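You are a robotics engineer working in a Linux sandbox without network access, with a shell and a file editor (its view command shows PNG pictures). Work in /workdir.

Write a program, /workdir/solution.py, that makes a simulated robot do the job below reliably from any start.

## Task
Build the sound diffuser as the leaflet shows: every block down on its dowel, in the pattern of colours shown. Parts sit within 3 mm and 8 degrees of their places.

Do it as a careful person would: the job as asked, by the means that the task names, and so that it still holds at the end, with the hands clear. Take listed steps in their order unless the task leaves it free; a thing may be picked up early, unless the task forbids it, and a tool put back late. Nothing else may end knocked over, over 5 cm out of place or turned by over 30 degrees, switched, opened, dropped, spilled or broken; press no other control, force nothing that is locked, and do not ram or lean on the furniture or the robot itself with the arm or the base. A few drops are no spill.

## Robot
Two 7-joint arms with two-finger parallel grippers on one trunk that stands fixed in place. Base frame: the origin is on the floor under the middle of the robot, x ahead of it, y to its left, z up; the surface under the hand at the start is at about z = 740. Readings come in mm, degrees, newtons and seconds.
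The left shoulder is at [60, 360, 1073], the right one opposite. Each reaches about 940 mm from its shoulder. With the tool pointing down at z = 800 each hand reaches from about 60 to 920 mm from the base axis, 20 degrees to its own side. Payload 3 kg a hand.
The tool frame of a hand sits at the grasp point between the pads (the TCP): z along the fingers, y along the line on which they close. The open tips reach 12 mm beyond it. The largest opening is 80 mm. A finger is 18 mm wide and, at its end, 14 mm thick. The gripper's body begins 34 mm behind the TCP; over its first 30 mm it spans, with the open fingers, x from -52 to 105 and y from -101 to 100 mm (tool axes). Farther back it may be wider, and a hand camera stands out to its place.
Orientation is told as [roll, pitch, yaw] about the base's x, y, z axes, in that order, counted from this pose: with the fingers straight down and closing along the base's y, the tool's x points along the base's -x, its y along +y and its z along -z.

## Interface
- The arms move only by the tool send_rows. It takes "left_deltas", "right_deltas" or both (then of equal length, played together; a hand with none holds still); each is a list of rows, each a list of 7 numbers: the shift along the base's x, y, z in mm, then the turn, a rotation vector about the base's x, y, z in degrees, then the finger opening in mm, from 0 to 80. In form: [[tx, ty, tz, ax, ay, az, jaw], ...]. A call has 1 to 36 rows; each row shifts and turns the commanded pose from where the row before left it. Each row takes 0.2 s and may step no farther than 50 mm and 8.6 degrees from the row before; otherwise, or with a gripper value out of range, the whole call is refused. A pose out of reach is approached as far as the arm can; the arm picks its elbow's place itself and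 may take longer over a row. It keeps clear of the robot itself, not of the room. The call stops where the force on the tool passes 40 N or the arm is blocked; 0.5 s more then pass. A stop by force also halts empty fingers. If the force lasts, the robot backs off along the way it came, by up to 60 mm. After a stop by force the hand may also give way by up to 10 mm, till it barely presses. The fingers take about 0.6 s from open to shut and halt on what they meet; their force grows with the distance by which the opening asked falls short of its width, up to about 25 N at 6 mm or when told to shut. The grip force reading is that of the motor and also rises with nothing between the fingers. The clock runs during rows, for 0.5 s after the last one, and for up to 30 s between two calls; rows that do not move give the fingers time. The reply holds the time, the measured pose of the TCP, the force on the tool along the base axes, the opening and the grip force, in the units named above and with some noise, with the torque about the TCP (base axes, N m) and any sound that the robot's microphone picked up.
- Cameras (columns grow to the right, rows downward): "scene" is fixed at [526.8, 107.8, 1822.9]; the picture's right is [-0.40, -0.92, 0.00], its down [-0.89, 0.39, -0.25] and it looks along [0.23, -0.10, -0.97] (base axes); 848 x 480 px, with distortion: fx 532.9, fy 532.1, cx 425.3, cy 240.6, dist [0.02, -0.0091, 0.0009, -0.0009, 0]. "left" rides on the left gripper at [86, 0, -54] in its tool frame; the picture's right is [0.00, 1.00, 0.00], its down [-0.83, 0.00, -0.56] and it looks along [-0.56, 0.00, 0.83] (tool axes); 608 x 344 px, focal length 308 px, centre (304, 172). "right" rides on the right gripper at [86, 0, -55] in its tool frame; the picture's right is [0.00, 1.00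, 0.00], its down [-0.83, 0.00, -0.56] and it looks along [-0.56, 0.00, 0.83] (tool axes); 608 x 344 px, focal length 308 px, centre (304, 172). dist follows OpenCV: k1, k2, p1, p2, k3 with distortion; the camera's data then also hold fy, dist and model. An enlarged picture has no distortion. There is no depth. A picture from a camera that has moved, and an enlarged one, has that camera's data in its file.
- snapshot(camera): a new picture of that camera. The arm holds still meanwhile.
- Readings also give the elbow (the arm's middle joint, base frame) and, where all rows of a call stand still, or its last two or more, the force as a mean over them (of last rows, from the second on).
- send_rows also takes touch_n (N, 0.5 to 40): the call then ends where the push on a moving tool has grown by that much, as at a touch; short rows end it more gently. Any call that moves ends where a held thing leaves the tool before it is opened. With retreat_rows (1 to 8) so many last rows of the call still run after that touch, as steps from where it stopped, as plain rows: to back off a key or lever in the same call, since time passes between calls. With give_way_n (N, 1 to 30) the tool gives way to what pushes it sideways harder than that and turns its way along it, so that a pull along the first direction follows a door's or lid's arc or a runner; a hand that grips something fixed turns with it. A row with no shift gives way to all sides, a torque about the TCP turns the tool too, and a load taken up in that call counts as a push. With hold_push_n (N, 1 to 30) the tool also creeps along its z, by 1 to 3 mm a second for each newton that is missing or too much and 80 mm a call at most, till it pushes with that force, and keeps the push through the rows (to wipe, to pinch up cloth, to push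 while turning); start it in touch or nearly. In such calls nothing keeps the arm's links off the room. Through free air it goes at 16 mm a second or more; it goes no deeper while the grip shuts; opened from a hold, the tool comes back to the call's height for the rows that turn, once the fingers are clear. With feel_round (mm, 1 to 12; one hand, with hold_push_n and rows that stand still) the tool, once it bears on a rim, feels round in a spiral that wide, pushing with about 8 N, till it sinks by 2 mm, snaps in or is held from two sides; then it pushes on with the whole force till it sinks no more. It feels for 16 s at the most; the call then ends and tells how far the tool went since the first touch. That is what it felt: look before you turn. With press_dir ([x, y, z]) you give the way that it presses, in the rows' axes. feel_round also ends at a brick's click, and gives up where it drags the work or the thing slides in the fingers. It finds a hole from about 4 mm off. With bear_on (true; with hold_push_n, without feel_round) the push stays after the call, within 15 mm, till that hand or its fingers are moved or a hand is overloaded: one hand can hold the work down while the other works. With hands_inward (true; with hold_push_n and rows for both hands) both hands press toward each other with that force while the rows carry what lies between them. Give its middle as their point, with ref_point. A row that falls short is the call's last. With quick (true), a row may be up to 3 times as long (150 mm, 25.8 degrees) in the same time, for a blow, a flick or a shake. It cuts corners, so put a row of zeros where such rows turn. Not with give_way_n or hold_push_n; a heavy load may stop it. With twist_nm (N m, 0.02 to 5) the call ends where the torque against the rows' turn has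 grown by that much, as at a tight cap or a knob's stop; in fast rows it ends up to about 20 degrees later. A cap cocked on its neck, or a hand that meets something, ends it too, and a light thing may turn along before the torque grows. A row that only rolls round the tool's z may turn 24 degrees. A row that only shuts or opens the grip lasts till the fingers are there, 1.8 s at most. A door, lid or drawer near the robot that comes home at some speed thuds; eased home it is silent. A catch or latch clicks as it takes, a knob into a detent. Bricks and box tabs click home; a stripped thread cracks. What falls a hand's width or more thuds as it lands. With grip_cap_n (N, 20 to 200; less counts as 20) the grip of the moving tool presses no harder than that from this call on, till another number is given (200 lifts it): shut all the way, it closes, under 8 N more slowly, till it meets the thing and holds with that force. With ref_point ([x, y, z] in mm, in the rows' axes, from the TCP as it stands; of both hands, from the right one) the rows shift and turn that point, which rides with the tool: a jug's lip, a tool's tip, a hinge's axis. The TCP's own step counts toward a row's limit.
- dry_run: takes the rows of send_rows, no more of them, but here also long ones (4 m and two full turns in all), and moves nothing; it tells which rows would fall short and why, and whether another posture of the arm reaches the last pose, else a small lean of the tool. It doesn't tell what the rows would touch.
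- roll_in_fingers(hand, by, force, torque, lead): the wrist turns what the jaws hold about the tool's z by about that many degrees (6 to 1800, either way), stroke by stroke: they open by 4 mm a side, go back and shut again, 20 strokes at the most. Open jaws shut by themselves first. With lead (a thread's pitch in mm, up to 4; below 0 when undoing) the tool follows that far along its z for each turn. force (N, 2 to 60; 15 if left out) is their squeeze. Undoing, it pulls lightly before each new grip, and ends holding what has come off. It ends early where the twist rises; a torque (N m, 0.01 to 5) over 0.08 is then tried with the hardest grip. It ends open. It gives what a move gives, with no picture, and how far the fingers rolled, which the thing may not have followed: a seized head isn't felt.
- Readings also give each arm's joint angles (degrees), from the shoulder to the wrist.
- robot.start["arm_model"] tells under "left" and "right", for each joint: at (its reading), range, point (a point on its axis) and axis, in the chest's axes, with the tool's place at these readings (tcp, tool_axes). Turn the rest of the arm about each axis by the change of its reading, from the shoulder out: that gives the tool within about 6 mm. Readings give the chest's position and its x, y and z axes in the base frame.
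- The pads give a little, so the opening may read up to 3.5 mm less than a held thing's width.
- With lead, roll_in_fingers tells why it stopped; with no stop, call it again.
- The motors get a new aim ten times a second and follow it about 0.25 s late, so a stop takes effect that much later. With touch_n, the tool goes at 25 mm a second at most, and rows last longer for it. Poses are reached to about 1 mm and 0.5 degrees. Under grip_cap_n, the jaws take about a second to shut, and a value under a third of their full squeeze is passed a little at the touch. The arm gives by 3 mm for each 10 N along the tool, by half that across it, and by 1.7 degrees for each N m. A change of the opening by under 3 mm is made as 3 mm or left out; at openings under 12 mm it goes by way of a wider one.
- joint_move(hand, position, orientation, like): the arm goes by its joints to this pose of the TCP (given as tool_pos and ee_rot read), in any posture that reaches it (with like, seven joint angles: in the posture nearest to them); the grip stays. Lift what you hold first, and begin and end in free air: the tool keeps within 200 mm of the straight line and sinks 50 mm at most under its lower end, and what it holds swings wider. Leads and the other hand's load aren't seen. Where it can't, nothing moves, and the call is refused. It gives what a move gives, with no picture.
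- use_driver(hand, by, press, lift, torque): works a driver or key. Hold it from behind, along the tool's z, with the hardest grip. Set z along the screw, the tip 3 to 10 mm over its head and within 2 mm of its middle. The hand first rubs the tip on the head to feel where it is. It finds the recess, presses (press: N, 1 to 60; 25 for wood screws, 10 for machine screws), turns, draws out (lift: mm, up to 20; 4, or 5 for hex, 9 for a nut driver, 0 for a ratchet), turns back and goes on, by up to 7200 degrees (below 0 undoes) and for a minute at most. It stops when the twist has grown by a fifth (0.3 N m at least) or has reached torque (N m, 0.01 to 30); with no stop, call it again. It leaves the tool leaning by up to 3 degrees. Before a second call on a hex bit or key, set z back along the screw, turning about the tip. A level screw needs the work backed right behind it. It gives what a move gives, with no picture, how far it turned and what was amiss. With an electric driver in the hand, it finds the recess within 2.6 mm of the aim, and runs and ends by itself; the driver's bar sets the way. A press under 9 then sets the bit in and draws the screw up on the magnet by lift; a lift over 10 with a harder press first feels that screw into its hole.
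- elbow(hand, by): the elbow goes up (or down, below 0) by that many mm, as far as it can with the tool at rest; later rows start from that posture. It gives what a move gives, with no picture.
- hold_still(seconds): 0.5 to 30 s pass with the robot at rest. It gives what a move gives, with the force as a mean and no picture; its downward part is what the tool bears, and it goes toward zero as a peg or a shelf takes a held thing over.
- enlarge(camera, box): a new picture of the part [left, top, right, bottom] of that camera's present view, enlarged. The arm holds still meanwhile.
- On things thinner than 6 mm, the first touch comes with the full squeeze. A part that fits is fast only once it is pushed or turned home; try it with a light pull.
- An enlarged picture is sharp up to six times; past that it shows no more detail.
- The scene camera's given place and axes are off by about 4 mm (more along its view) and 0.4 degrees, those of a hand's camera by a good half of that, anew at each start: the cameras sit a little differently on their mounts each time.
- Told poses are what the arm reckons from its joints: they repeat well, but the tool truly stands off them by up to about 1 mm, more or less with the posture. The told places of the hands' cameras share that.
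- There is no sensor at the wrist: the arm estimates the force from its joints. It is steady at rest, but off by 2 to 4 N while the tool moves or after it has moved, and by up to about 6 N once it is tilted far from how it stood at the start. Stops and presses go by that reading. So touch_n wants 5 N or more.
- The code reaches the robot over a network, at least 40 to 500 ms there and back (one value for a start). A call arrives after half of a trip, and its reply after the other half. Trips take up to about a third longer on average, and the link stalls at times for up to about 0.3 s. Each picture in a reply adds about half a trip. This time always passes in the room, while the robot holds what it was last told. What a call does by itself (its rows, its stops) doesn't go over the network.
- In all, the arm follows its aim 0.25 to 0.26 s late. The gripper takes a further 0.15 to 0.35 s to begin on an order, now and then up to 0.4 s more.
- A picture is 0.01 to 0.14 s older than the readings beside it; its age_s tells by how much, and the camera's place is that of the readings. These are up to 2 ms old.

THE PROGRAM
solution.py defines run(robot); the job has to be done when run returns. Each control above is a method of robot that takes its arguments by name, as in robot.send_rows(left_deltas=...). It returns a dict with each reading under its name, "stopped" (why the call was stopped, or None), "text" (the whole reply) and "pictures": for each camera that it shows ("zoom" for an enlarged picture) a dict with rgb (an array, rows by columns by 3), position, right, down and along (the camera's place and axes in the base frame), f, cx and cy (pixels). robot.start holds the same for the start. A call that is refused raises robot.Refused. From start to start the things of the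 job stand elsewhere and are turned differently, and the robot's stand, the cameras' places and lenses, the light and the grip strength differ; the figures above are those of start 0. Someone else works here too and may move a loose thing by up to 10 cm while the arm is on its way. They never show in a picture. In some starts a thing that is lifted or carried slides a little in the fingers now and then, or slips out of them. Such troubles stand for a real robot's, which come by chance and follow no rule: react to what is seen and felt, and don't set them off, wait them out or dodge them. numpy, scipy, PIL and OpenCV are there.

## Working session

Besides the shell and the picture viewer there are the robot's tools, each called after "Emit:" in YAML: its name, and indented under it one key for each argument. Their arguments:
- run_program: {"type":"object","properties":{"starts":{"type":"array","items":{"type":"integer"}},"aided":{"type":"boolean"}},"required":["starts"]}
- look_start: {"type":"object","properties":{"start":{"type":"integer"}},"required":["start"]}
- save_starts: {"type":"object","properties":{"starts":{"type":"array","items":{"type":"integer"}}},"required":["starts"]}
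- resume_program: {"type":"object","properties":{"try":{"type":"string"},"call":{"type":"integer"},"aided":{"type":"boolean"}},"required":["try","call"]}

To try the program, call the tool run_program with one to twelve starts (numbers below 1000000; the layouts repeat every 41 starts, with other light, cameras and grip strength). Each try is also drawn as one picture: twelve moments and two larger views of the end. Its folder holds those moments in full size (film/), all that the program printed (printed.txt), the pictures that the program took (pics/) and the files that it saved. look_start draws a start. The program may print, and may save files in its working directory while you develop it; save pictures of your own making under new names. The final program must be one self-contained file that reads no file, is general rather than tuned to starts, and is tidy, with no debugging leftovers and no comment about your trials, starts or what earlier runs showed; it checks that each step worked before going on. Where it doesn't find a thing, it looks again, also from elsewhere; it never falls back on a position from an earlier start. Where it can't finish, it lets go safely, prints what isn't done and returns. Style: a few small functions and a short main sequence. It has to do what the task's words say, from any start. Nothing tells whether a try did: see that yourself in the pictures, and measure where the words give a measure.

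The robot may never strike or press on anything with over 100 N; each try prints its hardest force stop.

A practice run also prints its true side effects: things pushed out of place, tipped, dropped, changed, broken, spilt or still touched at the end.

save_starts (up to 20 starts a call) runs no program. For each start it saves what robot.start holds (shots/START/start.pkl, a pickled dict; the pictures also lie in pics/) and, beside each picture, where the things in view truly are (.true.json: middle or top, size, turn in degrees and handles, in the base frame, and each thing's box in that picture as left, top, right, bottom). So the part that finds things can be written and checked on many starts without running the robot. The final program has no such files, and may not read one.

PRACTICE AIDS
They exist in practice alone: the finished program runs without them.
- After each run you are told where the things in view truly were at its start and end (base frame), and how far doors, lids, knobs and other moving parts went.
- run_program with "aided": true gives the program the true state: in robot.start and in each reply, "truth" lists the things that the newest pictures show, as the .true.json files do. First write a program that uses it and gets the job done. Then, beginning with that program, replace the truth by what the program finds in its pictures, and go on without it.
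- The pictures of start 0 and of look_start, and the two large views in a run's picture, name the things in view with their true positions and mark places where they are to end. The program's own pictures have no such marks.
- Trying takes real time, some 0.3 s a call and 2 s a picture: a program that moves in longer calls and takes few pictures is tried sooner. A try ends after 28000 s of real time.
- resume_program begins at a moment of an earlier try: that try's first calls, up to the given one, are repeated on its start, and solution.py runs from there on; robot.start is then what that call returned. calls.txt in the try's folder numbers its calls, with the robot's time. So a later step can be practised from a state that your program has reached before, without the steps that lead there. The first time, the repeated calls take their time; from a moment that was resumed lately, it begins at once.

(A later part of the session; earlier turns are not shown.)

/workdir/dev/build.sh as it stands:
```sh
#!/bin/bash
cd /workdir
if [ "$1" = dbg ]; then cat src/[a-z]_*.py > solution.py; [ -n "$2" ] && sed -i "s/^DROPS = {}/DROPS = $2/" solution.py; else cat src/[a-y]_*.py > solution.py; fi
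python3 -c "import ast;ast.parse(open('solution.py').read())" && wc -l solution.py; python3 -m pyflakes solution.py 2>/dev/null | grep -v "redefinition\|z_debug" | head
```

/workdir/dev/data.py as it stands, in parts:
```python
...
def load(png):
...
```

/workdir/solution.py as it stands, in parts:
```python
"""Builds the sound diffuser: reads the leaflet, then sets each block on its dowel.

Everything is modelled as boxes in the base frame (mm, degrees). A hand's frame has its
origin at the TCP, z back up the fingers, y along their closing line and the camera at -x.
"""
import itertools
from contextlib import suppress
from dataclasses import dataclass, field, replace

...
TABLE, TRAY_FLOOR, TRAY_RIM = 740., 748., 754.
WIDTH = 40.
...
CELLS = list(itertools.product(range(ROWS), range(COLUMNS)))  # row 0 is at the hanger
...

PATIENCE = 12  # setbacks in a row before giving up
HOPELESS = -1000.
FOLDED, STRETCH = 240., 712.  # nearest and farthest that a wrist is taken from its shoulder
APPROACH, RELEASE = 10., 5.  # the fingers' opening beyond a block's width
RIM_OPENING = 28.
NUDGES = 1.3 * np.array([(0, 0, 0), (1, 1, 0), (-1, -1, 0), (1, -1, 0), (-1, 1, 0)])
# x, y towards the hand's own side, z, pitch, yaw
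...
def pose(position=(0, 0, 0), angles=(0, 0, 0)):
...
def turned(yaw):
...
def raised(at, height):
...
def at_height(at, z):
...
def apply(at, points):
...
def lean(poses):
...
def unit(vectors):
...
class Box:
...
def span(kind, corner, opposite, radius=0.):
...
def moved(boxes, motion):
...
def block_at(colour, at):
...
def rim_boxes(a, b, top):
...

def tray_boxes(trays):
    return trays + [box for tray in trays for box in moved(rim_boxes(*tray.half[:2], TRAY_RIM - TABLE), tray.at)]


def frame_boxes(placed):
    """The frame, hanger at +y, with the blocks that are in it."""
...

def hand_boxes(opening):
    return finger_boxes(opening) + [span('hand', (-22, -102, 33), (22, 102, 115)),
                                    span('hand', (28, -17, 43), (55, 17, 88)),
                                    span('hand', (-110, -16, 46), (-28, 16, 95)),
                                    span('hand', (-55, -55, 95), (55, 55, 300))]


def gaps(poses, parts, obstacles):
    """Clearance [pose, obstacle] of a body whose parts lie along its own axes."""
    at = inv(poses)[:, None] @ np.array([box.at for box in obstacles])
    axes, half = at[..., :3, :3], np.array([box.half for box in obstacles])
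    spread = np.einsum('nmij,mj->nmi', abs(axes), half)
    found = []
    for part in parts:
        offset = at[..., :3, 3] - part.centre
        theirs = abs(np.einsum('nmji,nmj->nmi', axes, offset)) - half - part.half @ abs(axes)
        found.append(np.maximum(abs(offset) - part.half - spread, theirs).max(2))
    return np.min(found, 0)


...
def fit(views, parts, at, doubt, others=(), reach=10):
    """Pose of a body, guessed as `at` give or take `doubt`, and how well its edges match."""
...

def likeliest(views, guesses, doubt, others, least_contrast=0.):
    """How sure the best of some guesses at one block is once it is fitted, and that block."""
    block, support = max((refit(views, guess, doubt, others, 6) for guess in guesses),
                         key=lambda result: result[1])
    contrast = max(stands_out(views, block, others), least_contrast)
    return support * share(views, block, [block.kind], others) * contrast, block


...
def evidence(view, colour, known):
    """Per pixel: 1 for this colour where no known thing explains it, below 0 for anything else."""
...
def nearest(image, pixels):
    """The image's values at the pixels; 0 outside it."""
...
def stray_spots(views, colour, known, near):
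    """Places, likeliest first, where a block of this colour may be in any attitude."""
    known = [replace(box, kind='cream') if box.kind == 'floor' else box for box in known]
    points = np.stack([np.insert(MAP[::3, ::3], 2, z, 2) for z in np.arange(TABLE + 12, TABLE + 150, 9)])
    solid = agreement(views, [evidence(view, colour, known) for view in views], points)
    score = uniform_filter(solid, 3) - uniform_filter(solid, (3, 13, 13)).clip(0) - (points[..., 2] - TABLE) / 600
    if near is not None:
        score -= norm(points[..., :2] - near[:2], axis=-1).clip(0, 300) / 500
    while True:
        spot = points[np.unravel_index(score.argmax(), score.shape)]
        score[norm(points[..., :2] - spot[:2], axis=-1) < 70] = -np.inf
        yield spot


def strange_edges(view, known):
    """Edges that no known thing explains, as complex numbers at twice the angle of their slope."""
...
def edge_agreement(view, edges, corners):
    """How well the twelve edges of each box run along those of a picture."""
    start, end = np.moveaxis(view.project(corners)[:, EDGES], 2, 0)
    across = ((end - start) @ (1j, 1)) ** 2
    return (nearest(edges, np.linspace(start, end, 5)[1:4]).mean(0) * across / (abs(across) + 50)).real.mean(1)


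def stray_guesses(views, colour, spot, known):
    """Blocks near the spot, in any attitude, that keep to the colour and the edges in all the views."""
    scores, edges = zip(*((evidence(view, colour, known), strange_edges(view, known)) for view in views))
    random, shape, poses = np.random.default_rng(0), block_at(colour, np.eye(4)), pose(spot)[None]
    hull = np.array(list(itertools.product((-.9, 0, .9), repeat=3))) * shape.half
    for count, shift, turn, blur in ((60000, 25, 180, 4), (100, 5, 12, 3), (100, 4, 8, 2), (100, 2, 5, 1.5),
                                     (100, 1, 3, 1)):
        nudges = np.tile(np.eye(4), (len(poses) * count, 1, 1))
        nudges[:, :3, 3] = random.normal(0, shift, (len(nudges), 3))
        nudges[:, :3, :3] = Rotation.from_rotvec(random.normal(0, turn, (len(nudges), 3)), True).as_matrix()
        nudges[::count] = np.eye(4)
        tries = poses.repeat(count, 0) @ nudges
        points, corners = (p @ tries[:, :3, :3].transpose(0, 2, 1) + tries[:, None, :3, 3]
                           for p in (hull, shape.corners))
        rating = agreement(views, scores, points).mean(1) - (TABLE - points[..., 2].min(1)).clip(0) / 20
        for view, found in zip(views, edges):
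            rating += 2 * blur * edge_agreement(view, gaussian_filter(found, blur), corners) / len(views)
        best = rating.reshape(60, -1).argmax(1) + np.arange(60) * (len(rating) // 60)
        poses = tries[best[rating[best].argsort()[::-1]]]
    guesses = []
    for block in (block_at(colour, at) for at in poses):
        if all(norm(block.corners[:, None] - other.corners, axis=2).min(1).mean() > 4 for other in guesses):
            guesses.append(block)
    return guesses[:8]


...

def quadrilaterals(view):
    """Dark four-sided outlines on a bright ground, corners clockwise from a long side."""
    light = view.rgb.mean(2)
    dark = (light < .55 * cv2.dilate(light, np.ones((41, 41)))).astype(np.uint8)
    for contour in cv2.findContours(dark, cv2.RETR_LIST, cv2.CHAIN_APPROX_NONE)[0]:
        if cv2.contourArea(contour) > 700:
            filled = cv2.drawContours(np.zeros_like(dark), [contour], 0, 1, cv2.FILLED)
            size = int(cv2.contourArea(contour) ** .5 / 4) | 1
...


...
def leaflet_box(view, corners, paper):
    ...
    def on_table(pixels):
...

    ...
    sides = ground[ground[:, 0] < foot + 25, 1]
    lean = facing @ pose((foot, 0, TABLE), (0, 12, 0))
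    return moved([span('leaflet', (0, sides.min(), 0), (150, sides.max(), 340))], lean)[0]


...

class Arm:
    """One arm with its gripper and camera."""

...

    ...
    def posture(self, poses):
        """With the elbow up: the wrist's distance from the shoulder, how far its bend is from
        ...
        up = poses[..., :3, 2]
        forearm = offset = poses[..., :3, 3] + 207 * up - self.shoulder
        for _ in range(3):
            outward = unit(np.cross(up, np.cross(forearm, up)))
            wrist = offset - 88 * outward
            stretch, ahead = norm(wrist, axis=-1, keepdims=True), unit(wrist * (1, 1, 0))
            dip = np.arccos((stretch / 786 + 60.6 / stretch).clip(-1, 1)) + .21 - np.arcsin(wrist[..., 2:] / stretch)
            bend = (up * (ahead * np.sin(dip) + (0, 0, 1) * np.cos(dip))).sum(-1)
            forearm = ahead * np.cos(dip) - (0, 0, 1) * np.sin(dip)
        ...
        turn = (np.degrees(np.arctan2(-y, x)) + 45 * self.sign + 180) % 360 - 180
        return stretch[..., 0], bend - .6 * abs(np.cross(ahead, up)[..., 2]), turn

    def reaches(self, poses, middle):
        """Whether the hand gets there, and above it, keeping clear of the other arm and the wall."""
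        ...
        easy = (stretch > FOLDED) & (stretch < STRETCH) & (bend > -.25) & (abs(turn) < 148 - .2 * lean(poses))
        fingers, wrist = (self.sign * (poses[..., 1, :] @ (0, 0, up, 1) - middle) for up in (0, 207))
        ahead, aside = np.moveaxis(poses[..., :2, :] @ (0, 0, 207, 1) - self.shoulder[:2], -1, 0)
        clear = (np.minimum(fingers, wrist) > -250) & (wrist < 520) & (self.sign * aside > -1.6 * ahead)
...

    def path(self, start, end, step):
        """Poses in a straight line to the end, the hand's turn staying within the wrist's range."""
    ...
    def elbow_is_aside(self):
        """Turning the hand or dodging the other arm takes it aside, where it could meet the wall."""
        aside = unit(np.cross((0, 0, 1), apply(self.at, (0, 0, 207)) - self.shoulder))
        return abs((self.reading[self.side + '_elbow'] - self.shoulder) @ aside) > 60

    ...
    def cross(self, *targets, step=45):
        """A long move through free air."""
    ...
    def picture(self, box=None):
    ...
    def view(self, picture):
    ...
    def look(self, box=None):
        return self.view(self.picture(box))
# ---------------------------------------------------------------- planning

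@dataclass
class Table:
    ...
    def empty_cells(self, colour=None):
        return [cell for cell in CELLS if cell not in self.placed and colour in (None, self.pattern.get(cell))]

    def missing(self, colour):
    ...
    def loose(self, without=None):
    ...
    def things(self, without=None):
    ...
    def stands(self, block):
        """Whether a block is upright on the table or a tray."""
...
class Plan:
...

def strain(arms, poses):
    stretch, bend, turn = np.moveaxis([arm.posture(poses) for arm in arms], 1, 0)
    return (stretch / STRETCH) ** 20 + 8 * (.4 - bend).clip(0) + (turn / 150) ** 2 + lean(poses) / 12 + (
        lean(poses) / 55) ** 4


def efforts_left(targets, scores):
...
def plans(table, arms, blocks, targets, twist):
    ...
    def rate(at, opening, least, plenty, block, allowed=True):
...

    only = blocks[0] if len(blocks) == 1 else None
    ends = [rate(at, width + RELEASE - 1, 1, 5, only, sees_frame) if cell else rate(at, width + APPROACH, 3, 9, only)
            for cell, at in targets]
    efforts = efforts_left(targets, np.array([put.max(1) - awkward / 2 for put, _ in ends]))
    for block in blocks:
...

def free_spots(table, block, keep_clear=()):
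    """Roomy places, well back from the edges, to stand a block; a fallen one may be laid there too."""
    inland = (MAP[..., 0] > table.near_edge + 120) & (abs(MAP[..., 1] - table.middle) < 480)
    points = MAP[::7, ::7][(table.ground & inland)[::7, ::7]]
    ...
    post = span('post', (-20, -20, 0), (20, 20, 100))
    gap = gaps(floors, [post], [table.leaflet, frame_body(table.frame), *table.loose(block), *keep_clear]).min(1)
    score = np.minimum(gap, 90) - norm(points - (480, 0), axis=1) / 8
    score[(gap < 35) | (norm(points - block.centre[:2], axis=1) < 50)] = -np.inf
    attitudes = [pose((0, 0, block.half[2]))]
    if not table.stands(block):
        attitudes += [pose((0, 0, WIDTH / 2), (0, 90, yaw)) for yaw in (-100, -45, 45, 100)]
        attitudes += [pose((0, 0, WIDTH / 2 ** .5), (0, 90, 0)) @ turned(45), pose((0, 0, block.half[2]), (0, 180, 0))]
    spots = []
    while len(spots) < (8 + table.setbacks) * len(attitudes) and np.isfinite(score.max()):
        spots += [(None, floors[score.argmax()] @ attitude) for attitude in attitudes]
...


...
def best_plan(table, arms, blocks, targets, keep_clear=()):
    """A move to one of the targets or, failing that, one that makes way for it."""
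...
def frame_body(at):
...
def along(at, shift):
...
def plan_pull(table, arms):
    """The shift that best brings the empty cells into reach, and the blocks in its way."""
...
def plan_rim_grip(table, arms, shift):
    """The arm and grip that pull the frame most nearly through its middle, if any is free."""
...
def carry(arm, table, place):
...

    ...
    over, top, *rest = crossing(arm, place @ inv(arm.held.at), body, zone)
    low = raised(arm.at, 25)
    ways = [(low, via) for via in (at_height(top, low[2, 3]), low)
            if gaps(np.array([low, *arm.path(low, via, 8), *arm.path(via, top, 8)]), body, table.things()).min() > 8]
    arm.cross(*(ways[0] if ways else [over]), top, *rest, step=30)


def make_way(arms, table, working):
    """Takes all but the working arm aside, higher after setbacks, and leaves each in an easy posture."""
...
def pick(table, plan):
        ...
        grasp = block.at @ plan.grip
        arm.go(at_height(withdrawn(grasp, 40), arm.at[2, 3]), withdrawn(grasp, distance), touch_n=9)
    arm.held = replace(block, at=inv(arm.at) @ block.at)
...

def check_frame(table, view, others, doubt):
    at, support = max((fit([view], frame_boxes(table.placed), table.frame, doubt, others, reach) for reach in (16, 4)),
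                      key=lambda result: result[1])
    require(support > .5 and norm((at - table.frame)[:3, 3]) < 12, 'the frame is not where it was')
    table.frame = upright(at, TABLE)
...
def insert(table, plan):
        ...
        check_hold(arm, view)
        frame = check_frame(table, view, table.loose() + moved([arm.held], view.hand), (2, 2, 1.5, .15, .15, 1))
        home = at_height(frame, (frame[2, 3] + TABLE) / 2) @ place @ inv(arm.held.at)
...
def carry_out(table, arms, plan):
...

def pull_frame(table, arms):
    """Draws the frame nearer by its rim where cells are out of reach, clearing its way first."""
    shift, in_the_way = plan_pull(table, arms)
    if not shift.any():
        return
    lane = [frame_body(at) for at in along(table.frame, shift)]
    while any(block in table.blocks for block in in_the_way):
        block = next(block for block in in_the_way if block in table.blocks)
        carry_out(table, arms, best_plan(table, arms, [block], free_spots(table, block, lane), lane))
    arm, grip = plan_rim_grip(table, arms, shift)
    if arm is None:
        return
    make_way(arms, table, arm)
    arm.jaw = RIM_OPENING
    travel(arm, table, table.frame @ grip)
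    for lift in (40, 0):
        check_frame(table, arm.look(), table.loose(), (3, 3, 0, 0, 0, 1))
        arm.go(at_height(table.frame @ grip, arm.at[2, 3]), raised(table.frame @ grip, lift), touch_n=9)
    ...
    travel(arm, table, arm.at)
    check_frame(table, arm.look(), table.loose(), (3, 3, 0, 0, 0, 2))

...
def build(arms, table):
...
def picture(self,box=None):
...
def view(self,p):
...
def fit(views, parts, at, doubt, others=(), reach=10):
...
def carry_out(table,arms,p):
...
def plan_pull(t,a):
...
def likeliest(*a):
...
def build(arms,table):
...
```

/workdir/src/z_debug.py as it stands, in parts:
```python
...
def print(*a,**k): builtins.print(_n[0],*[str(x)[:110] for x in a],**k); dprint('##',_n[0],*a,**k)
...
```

```bash
cd /workdir && cat > /tmp/tidy.py <<'E'
import re
def sub(path, old, new):
    s=open(path).read()
    assert s.count(old)==1,(path,old,s.count(old))
    open(path,'w').write(s.replace(old,new))
A,B,C,D,E_,F,G=['src/'+n+'.py' for n in 'a_geometry b_pictures c_finding d_leaflet e_arm f_planning g_actions'.split()]

sub(A,'''"""Builds the sound diffuser: reads the leaflet, then sets each block on its dowel.

Everything is modelled as boxes in the base frame (mm, degrees). A hand's frame has its
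origin at the TCP, z back up the fingers, y along their closing line and the camera at -x.
"""''','''"""Builds the sound diffuser: reads the leaflet, then sets each block on its dowel.

The main sequence is build(), at the end. A step that fails its check raises a Setback; the
hands then let go, the table is looked over again and the work goes on from what is found.

Everything is modelled as boxes in the base frame (mm, degrees). A hand's frame has its
origin at the TCP, z back up the fingers, y along their closing line and the camera at -x.
"""''')
sub(A,'''PATIENCE = 12  # setbacks in a row before giving up
HOPELESS = -1000.
FOLDED, STRETCH = 240., 712.  # nearest and farthest that a wrist is taken from its shoulder
APPROACH, RELEASE = 10., 5.  # the fingers' opening beyond a block's width
RIM_OPENING = 28.
''','''UPPER_ARM, FOREARM, WRIST_OFFSET, HAND = 326.8, 393., 88., 207.
FOREARM_KINK = .21  # radians between the forearm's axis and the line from elbow to wrist
FOLDED, STRETCH = 240., 712.  # nearest and farthest that a wrist is taken from its shoulder

PATIENCE = 12  # setbacks in a row before giving up
HOPELESS = -1000.  # score of a grip that no clearing of blocks makes possible
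TOUCH = 9  # newtons at which a move near things stops
APPROACH, RELEASE = 10., 5.  # the fingers' opening beyond a block's width
RIM_OPENING = 28.
''')
sub(A,'''def tray_boxes(trays):
    return trays + [box for tray in trays for box in moved(rim_boxes(*tray.half[:2], TRAY_RIM - TABLE), tray.at)]
''','''def tray_boxes(trays):
    rims = [moved(rim_boxes(*tray.half[:2], TRAY_RIM - TABLE), tray.at) for tray in trays]
    return sum(rims, trays)
''')
sub(A,'''def hand_boxes(opening):
''','''def hand_boxes(opening):
    """The fingers, the gripper's body, its plug, the camera and the wrist."""
''')
sub(A,'''def gaps(poses, parts, obstacles):''','''def gaps(poses, parts, obstacles):''')

sub(C,'''    score = uniform_filter(solid, 3) - uniform_filter(solid, (3, 13, 13)).clip(0) - (points[..., 2] - TABLE) / 600
''','''    score = uniform_filter(solid, 3) - uniform_filter(solid, (3, 13, 13)).clip(0)
    score -= (points[..., 2] - TABLE) / 600
''')
sub(C,'''    return (nearest(edges, np.linspace(start, end, 5)[1:4]).mean(0) * across / (abs(across) + 50)).real.mean(1)
''','''    found = nearest(edges, np.linspace(start, end, 5)[1:4]).mean(0)
    return (found * across / (abs(across) + 50)).real.mean(1)
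''')
sub(C,'''def stray_guesses(views, colour, spot, known):
    """Blocks near the spot, in any attitude, that keep to the colour and the edges in all the views."""
    scores, edges = zip(*((evidence(view, colour, known), strange_edges(view, known)) for view in views))
    random, shape, poses = np.random.default_rng(0), block_at(colour, np.eye(4)), pose(spot)[None]
    hull = np.array(list(itertools.product((-.9, 0, .9), repeat=3))) * shape.half
    for count, shift, turn, blur in ((60000, 25, 180, 4), (100, 5, 12, 3), (100, 4, 8, 2), (100, 2, 5, 1.5),
                                     (100, 1, 3, 1)):
        nudges = np.tile(np.eye(4), (len(poses) * count, 1, 1))
        nudges[:, :3, 3] = random.normal(0, shift, (len(nudges), 3))
        nudges[:, :3, :3] = Rotation.from_rotvec(random.normal(0, turn, (len(nudges), 3)), True).as_matrix()
        nudges[::count] = np.eye(4)
        tries = poses.repeat(count, 0) @ nudges
        points,''','''def scattered(random, poses, count, shift, turn):
    """Each pose, followed by random ones about it to make up the count."""
    nudges = np.tile(np.eye(4), (len(poses) * count, 1, 1))
    nudges[:, :3, 3] = random.normal(0, shift, (len(nudges), 3))
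    nudges[:, :3, :3] = Rotation.from_rotvec(random.normal(0, turn, (len(nudges), 3)), True).as_matrix()
    nudges[::count] = np.eye(4)
    return poses.repeat(count, 0) @ nudges


def stray_guesses(views, colour, spot, known):
    """Blocks near the spot, in any attitude, that keep to the colour and the edges in all the views."""
    scores, edges = zip(*((evidence(view, colour, known), strange_edges(view, known)) for view in views))
    random, shape, poses = np.random.default_rng(0), block_at(colour, np.eye(4)), pose(spot)[None]
    hull = np.array(list(itertools.product((-.9, 0, .9), repeat=3))) * shape.half
    rounds = (60000, 25, 180, 4), (100, 5, 12, 3), (100, 4, 8, 2), (100, 2, 5, 1.5), (100, 1, 3, 1)
    for count, shift, turn, blur in rounds:
        tries = scattered(random, poses, count, shift, turn)
        points,''')
sub(C,'''def likeliest(views''','''def likeliest(views''')

sub(D,'''def quadrilaterals(view):''','''# ---------------------------------------------------------------- the leaflet

def quadrilaterals(view):''')
sub(D,'''    lean = facing @ pose((foot, 0, TABLE), (0, 12, 0))
    return moved([span('leaflet', (0, sides.min(), 0), (150, sides.max(), 340))], lean)[0]
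''','''    leaning = facing @ pose((foot, 0, TABLE), (0, 12, 0))
    return moved([span('leaflet', (0, sides.min(), 0), (150, sides.max(), 340))], leaning)[0]
''')

sub(E_,'''class Arm:
''','''def forearm_dip(wrist):
    """The forearm's slope below the level, in radians, for a wrist so placed from the shoulder."""
    stretch = norm(wrist, axis=-1, keepdims=True)
    cosine = (stretch ** 2 + FOREARM ** 2 - UPPER_ARM ** 2) / (2 * FOREARM * stretch)
    return np.arccos(cosine.clip(-1, 1)) + FOREARM_KINK - np.arcsin(wrist[..., 2:] / stretch)


class Arm:
''')
sub(E_,'''        forearm = offset = poses[..., :3, 3] + 207 * up - self.shoulder
        for _ in range(3):
            outward = unit(np.cross(up, np.cross(forearm, up)))
            wrist = offset - 88 * outward
            stretch, ahead = norm(wrist, axis=-1, keepdims=True), unit(wrist * (1, 1, 0))
            dip = np.arccos((stretch / 786 + 60.6 / stretch).clip(-1, 1)) + .21 - np.arcsin(wrist[..., 2:] / stretch)
''','''        forearm = offset = poses[..., :3, 3] + HAND * up - self.shoulder
        for _ in range(3):
            outward = unit(np.cross(up, np.cross(forearm, up)))
            wrist = offset - WRIST_OFFSET * outward
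            ahead, dip = unit(wrist * (1, 1, 0)), forearm_dip(wrist)
''')
sub(E_,'''        return stretch[..., 0], bend - .6''','''        return norm(wrist, axis=-1), bend - .6''')
sub(E_,'''for up in (0, 207))''','''for up in (0, HAND))''')
sub(E_,'''@ (0, 0, 207, 1) - self.shoulder''','''@ (0, 0, HAND, 1) - self.shoulder''')
sub(E_,'''apply(self.at, (0, 0, 207))''','''apply(self.at, (0, 0, HAND))''')
sub(E_,'''        return self.view(self.picture(box))
''','''        return self.view(self.picture(box))


''')

sub(F,'''        return [cell for cell in CELLS if cell not in self.placed and colour in (None, self.pattern.get(cell))]
''','''        empty = [cell for cell in CELLS if cell not in self.placed]
        return [cell for cell in empty if colour in (None, self.pattern.get(cell))]
''')
sub(F,'''def strain(arms, poses):
    stretch, bend, turn = np.moveaxis([arm.posture(poses) for arm in arms], 1, 0)
    return (stretch / STRETCH) ** 20 + 8 * (.4 - bend).clip(0) + (turn / 150) ** 2 + lean(poses) / 12 + (
        lean(poses) / 55) ** 4
''','''def strain(arms, poses):
    """How near [arm, pose] the arm is to its limits, and how far the hand leans."""
    stretch, bend, turn = np.moveaxis([arm.posture(poses) for arm in arms], 1, 0)
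    limits = (stretch / STRETCH) ** 20 + 8 * (.4 - bend).clip(0) + (turn / 150) ** 2
    return limits + lean(poses) / 12 + (lean(poses) / 55) ** 4
''')
sub(F,'''    ends = [rate(at, width + RELEASE - 1, 1, 5, only, sees_frame) if cell else rate(at, width + APPROACH, 3, 9, only)
            for cell, at in targets]
''','''    ends = [rate(at, width + RELEASE - 1, 1, 5, only, sees_frame) if cell else
            rate(at, width + APPROACH, 3, 9, only) for cell, at in targets]
''')
sub(F,'''def free_spots(table, block, keep_clear=()):
    """Roomy places, well back from the edges, to stand a block; a fallen one may be laid there too."""
''','''def resting_poses(table, block):
    """Ways to put a block down: upright; a fallen one also on its side, on an edge or on its head."""
    standing = pose((0, 0, block.half[2]))
    if table.stands(block):
        return [standing]
    lying = [pose((0, 0, WIDTH / 2), (0, 90, yaw)) for yaw in (-100, -45, 45, 100)]
    on_edge = pose((0, 0, WIDTH / 2 ** .5), (0, 90, 0)) @ turned(45)
    return [standing, *lying, on_edge, standing @ pose(angles=(0, 180, 0))]


def free_spots(table, block, keep_clear=()):
    """Roomy places, well back from the edges, to put a block down."""
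''')
sub(F,'''    gap = gaps(floors, [post], [table.leaflet, frame_body(table.frame), *table.loose(block), *keep_clear]).min(1)
''','''    obstacles = [table.leaflet, frame_body(table.frame), *table.loose(block), *keep_clear]
    gap = gaps(floors, [post], obstacles).min(1)
''')
sub(F,'''    attitudes = [pose((0, 0, block.half[2]))]
    if not table.stands(block):
        attitudes += [pose((0, 0, WIDTH / 2), (0, 90, yaw)) for yaw in (-100, -45, 45, 100)]
        attitudes += [pose((0, 0, WIDTH / 2 ** .5), (0, 90, 0)) @ turned(45), pose((0, 0, block.half[2]), (0, 180, 0))]
    spots = []
''','''    attitudes, spots = resting_poses(table, block), []
''')

sub(G,'''    low = raised(arm.at, 25)
    ways = [(low, via) for via in (at_height(top, low[2, 3]), low)
            if gaps(np.array([low, *arm.path(low, via, 8), *arm.path(via, top, 8)]), body, table.things()).min() > 8]
    arm.cross(*(ways[0] if ways else [over]), top, *rest, step=30)
''','''    low = raised(arm.at, 25)
    for via in at_height(top, low[2, 3]), low:
        way = np.array([low, *arm.path(low, via, 8), *arm.path(via, top, 8)])
        if gaps(way, body, table.things()).min() > 8:
            return arm.cross(low, via, top, *rest, step=30)
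    arm.cross(over, top, *rest, step=30)
''')
sub(G,'''def check_frame(table, view, others, doubt):
    at, support = max((fit([view], frame_boxes(table.placed), table.frame, doubt, others, reach) for reach in (16, 4)),
                      key=lambda result: result[1])
''','''def check_frame(table, view, doubt, held=()):
    """Notes where the frame is now, and gives its pose as this view has it."""
    parts, others = frame_boxes(table.placed), table.loose() + moved(held, view.hand)
    at, support = max((fit([view], parts, table.frame, doubt, others, reach) for reach in (16, 4)),
                      key=lambda result: result[1])
''')
sub(G,'''check_frame(table, view, table.loose() + moved([arm.held], view.hand), (2, 2, 1.5, .15, .15, 1))''','''check_frame(table, view, (2, 2, 1.5, .15, .15, 1), [arm.held])''')
sub(G,'''check_frame(table, arm.look(), table.loose(), (3, 3, 0, 0, 0, 1))''','''check_frame(table, arm.look(), (3, 3, 0, 0, 0, 1))''')
sub(G,'''check_frame(table, arm.look(), table.loose(), (3, 3, 0, 0, 0, 2))''','''check_frame(table, arm.look(), (3, 3, 0, 0, 0, 2))''')
s=open(G).read().replace('touch_n=9','touch_n=TOUCH'); open(G,'w').write(s)
sub(G,'''def pull_frame(table, arms):
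    """Draws the frame nearer by its rim where cells are out of reach, clearing its way first."""
    shift, in_the_way = plan_pull(table, arms)
    if not shift.any():
        return
    lane = [frame_body(at) for at in along(table.frame, shift)]
    while any(block in table.blocks for block in in_the_way):
        block = next(block for block in in_the_way if block in table.blocks)
        carry_out(table, arms, best_plan(table, arms, [block], free_spots(table, block, lane), lane))
    arm, grip = plan_rim_grip(table, arms, shift)
    if arm is None:
        return
    make_way(arms, table, arm)
    arm.jaw = RIM_OPENING
''','''def drag_frame(table, arm, grip, shift):
    arm.jaw = RIM_OPENING
''')
sub(G,'''    check_frame(table, arm.look(), (3, 3, 0, 0, 0, 2))
''','''    check_frame(table, arm.look(), (3, 3, 0, 0, 0, 2))


def pull_frame(table, arms):
    """Draws the frame nearer by its rim where cells are out of reach, clearing its way first."""
    shift, in_the_way = plan_pull(table, arms)
    if not shift.any():
        return
    lane = [frame_body(at) for at in along(table.frame, shift)]
    while any(block in table.blocks for block in in_the_way):
        block = next(block for block in in_the_way if block in table.blocks)
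        carry_out(table, arms, best_plan(table, arms, [block], free_spots(table, block, lane), lane))
    arm, grip = plan_rim_grip(table, arms, shift)
    if arm is not None:
        make_way(arms, table, arm)
        drag_frame(table, arm, grip, shift)
''')
E
python3 /tmp/tidy.py && dev/build.sh && cat src/[a-y]_*.py | awk 'length>110 {print length": "$0}'; grep -n "def .*(arms, table\|def .*(table, arms\|def .*(arm, table\|def .*(table, arm" solution.py
```

```text
1488 solution.py
939:def room(table, arms, poses, opening, least, block):
967:def plans(table, arms, blocks, targets, twist):
1029:def direct_plan(table, arms, blocks, targets):
1037:def best_plan(table, arms, blocks, targets, keep_clear=()):
1051:def next_plan(table, arms):
1088:def plan_pull(table, arms):
1113:def plan_rim_grip(table, arms, shift):
1140:def travel(arm, table, target):
1145:def carry(arm, table, place):
1162:def make_way(arms, table, working):
1185:def look_over(arms, table):
1198:def look_round(arms, table, spot):
1216:def read_leaflet(arms, table):
1232:def examine(arms, table, colour, spot, far_views=()):
1248:def first_survey(arms, table):
1262:def survey(arms, table):
1370:def put_down(table, arm, target):
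1380:def carry_out(table, arms, plan):
1402:def drag_frame(table, arm, grip, shift):
1417:def pull_frame(table, arms):
1443:def set_next_block(table, arms):
1452:def inspect(arms, table):
1464:def build(arms, table):
```

```bash
cd /workdir && sed -i -E 's/\((arms?), table\b/(table, \1/g' src/g_actions.py && sed -i -E 's/\((arms?),table\b/(table,\1/g' src/z_debug.py && sed -i 's/arms, table = \[Arm(robot, .left.), Arm(robot, .right.)\], Table()/table, arms = Table(), [Arm(robot, '"'left'"'), Arm(robot, '"'right'"')]/' src/g_actions.py && dev/build.sh && diff src_bak_0220/g_actions.py src/g_actions.py | grep '^>' | grep -n "table" | head -70; diff src_bak_0220/z_debug.py src/z_debug.py
cat > dev/lint.py <<'E'
import ast,builtins,symtable,re,sys
src=open('/workdir/solution.py').read(); t=ast.parse(src)
top=symtable.symtable(src,'s','exec')
defined={s.get_name() for s in top.get_symbols() if s.is_assigned() or s.is_imported() or s.is_namespace()}
def walk(tb):
    for s in tb.get_symbols():
        if s.is_global() and s.is_referenced() and s.get_name() not in defined and not hasattr(builtins,s.get_name()): print('undefined',s.get_name(),tb.get_name())
    for c in tb.get_children(): walk(c)
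walk(top)
loads=[n.id for n in ast.walk(t) if isinstance(n,ast.Name) and isinstance(n.ctx,ast.Load)]+[n.attr for n in ast.walk(t) if isinstance(n,ast.Attribute)]
for d in sorted(defined):
    if d not in loads: print('unused global',d)
for f in ast.walk(t):
    if isinstance(f,ast.FunctionDef):
        L={n.id for n in ast.walk(f) if isinstance(n,ast.Name) and isinstance(n.ctx,ast.Load)}
        S={n.id for n in ast.walk(f) if isinstance(n,ast.Name) and isinstance(n.ctx,ast.Store)}|{a.arg for a in f.args.args}
        for v in S-L-{'_','self'}: print('unused local',v,f.name)
        if f.name not in loads and f.name not in('run','__init__'): print('unused fn',f.name)
        for v in S&defined: print('shadows',v,f.name)
# arity of calls to top-level functions
F={f.name:f for f in t.body if isinstance(f,ast.FunctionDef)}
for c in ast.walk(t):
    if isinstance(c,ast.Call) and isinstance(c.func,ast.Name) and c.func.id in F and not any(isinstance(a,ast.Starred) for a in c.args):
        f=F[c.func.id]; n=len(c.args)+len(c.keywords); names=[a.arg for a in f.args.args]
        if not(len(names)-len(f.args.defaults)<=n and (n<=len(names) or f.args.vararg)): print('arity',c.lineno,f.name)
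        for a,nm in zip(c.args,names):
            if nm in('table','arms','arm') and not ast.unparse(a).endswith(nm): print('order',c.lineno,ast.unparse(c))
print('open(' in src, 'pickle' in src, 'truth' in src)
E
python3 dev/lint.py
```

```text
1488 solution.py
1:> def travel(table, arm, target):
2:> def carry(table, arm, place):
5:>         if gaps(way, body, table.things()).min() > 8:
8:> def make_way(table, arms, working):
9:>             travel(table, arm, rest)
10:> def look_over(table, arms):
11:>         make_way(table, arms, arm)
12:>             travel(table, arm, aside @ pose((x, table.middle + y * arm.sign, z), (0, pitch, yaw)))
13:> def look_round(table, arms, spot):
14:>             make_way(table, arms, arm)
15:>                 travel(table, arm, station)
16:> def read_leaflet(table, arms):
17:>     make_way(table, arms, arm)
18:>         travel(table, arm, pose((x, table.middle + y, 1100), (0, -22, 0)))
19:> def examine(table, arms, colour, spot, far_views=()):
20:>     views = look_round(table, arms, spot)
21:> def first_survey(table, arms):
22:>     pictures = look_over(table, arms)
23:>     read_leaflet(table, arms)
24:> def survey(table, arms):
25:>         views = first_survey(table, arms)
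26:>         views = views_of(look_over(table, arms))
27:>                 examine(table, arms, colour, next(spots), views)
28:>     travel(table, arm, withdrawn(block.at @ plan.grip, 40))
30:> def check_frame(table, view, doubt, held=()):
32:>     parts, others = frame_boxes(table.placed), table.loose() + moved(held, view.hand)
33:>     at, support = max((fit([view], parts, table.frame, doubt, others, reach) for reach in (16, 4)),
35:>     carry(table, arm, plan.target)
36:>         frame = check_frame(table, view, (2, 2, 1.5, .15, .15, 1), [arm.held])
38:>     carry(table, arm, target)
40:>     make_way(table, arms, plan.arm)
41:>         examine(table, arms, plan.block.kind, table.last_spot)
42:> def drag_frame(table, arm, grip, shift):
44:>     travel(table, arm, table.frame @ grip)
46:>         check_frame(table, arm.look(), (3, 3, 0, 0, 0, 1))
47:>         arm.go(at_height(table.frame @ grip, arm.at[2, 3]), raised(table.frame @ grip, lift), touch_n=TOUCH)
52:>     table.frame = pose(shift) @ table.frame
53:>     travel(table, arm, arm.at)
54:>     check_frame(table, arm.look(), (3, 3, 0, 0, 0, 2))
58:>         make_way(table, arms, arm)
59:>         drag_frame(table, arm, grip, shift)
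61:> def inspect(table, arms):
62:>     views = look_round(table, arms, raised(table.frame, 120)[:3, 3])
63:> def build(table, arms):
64:>     survey(table, arms)
65:>     inspect(table, arms)
66:>     make_way(table, arms, None)
67:>     table, arms = Table(), [Arm(robot, 'left'), Arm(robot, 'right')]
68:>             return build(table, arms)
92,93c92,93
< def survey(arms,table):
<     _T[0]=table; _sv(arms,table); dprint('\nSURVEY',_n[0],len(table.blocks),len(table.placed))
---
> def survey(table,arms):
>     _T[0]=table; _sv(table,arms); dprint('\nSURVEY',_n[0],len(table.blocks),len(table.placed))
99,100c99,100
< def build(arms,table):
<     try: return _build(arms,table)
---
> def build(table,arms):
>     try: return _build(table,arms)
unused global run
shadows a rim_boxes
shadows b rim_boxes
shadows a frame_boxes
shadows b frame_boxes
shadows a ray_depths
shadows b ray_depths
shadows k outline
shadows along edge_profiles
shadows a fine_step
shadows k fine_step
shadows b fine_step
shadows k quadrilaterals
shadows a plans
shadows a rim_grips
shadows k rim_grips
shadows b rim_grips
order 1123 strain([arm], path)
False False False
```

```bash
cd /workdir && sed -i -E 's/\balong\((at|table)/swept(\1/g' src/f_planning.py src/g_actions.py && dev/build.sh && python3 dev/lint.py | grep -v "shadows [abk] " ; grep -n "swept(" solution.py; cat src_bak_0220/[a-y]_*.py > /tmp/old_sol.py; python3 - <<'E'
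import sys; sys.path[:0]=['/tmp','/workdir']
import old_sol as O, solution as N, numpy as np, pickle
class R: start=pickle.load(open('/workdir/shots/0/start.pkl','rb'))
r=np.random.default_rng(0)
P=np.array([N.pose((r.uniform(350,850),r.uniform(-500,500),r.uniform(760,1100)),(r.uniform(-40,40),r.uniform(-40,40),r.uniform(-180,180))) for _ in range(3000)])
for s in('left','right'):
    a,b=O.Arm(R,s),N.Arm(R,s)
    print([float(abs(x-y).max().round(4)) for x,y in zip(a.posture(P),b.posture(P))],(a.reaches(P,0)!=b.reaches(P,0)).sum())
    print(abs(O.strain([a],P)-N.strain([b],P))[:,a.reaches(P,0)].max())
t=[N.Box('tray',N.pose((500,0,740)),np.array([160,140,8.]))]*2
print(len(N.tray_boxes(t)),len(O.tray_boxes(t)),len(t))
E
rm -rf __pycache__; sed -n '1395,1488p' solution.py
```

```text
1488 solution.py
unused global run
order 1123 strain([arm], path)
False False False
1084:def swept(at, shift):
1095:        gap = gaps(swept(table.frame, shift), [frame_body(np.eye(4))], things)
1118:        path, hand = swept(table.frame @ grip, shift), hand_boxes(RIM_OPENING)
1422:    lane = [frame_body(at) for at in swept(table.frame, shift)]
[0.0255, 0.0003, 0.0931] 0
0.0018961714081244807
[0.0384, 0.0005, 0.0599] 0
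0.0014313700838961552
10 10 2
    if table.stands(plan.block):
        table.blocks.append(replace(plan.block, at=plan.target))
    else:
        examine(table, arms, plan.block.kind, table.last_spot)
        require(not table.missing(plan.block.kind), f'a {plan.block.kind} block is not where it was put')


def drag_frame(table, arm, grip, shift):
    arm.jaw = RIM_OPENING
    travel(table, arm, table.frame @ grip)
    for lift in (40, 0):
        check_frame(table, arm.look(), (3, 3, 0, 0, 0, 1))
        arm.go(at_height(table.frame @ grip, arm.at[2, 3]), raised(table.frame @ grip, lift), touch_n=TOUCH)
    arm.set_jaw(0)
    require(abs(arm.opening - RIM) < 4, 'the fingers missed the rim')
    arm.go(pose(shift) @ arm.at, step=8, touch_n=20)
    arm.set_jaw(RIM_OPENING)
    table.frame = pose(shift) @ table.frame
    travel(table, arm, arm.at)
    check_frame(table, arm.look(), (3, 3, 0, 0, 0, 2))


def pull_frame(table, arms):
    """Draws the frame nearer by its rim where cells are out of reach, clearing its way first."""
    shift, in_the_way = plan_pull(table, arms)
    if not shift.any():
        return
    lane = [frame_body(at) for at in swept(table.frame, shift)]
    while any(block in table.blocks for block in in_the_way):
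        block = next(block for block in in_the_way if block in table.blocks)
        carry_out(table, arms, best_plan(table, arms, [block], free_spots(table, block, lane), lane))
    arm, grip = plan_rim_grip(table, arms, shift)
    if arm is not None:
        make_way(table, arms, arm)
        drag_frame(table, arm, grip, shift)


def back_off(arm):
    """Sets down what a hand still holds, lets go and takes the hand straight up."""
    if holds_block(arm):
        arm.move(at_height(arm.at, TABLE + 15), step=5, touch_n=TOUCH)
    if arm.jaw == 0:
        arm.set_jaw(min(80., arm.opening + 6))
    arm.move(at_height(arm.at, max(arm.at[2, 3], 930)), step=20)


# ---------------------------------------------------------------- the job

def set_next_block(table, arms):
    for _ in range(8):
        plan = next_plan(table, arms)
        carry_out(table, arms, plan)
        if plan.cell is not None:
            return
    raise Setback('the blocks keep getting in the way')


def inspect(table, arms):
    """Looks round the full frame; a block not seen down in its place counts as lost."""
    views = look_round(table, arms, raised(table.frame, 120)[:3, 3])
    table.frame = find_frame(views, table.placed, table.frame)
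    parts = moved(frame_boxes(table.placed), table.frame)
    for cell, block in zip(CELLS, parts[-len(CELLS):]):
        if not looks_seated(views, block, [box for box in parts if box is not block]):
            table.last_spot = block.centre
            del table.placed[cell]
    require(not table.empty_cells(), 'not every block is down in its place')


def build(table, arms):
    survey(table, arms)
    require(table.setbacks > 2 or not any(map(table.missing, HEIGHT)), 'not all the blocks are in sight')
    if table.empty_cells() and all(map(table.stands, table.blocks)):
        pull_frame(table, arms)
    while table.empty_cells():
        set_next_block(table, arms)
    inspect(table, arms)
    make_way(table, arms, None)


def run(robot):
    table, arms = Table(), [Arm(robot, 'left'), Arm(robot, 'right')]
    for _ in range(4 * PATIENCE):
        try:
            return build(table, arms)
        except Exception as trouble:  # whatever it is, the hands let go before anything else
            print(f'Setback: {trouble}.')
        for arm in arms:
            with suppress(robot.Refused):
                back_off(arm)
        table.setbacks += 1
        if table.setbacks == PATIENCE:
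            break
    print('Not done. Cells (row, column) without their block:', table.empty_cells())
```

```bash
cd /workdir && rm -rf src_bak_0220 && cp -r src src_bak_0230 && cp solution.py dev/solution_clean_0230.py && md5sum solution.py
```

```text
7ca44016d4c888b3e219e2291cc9d2f0  solution.py
```

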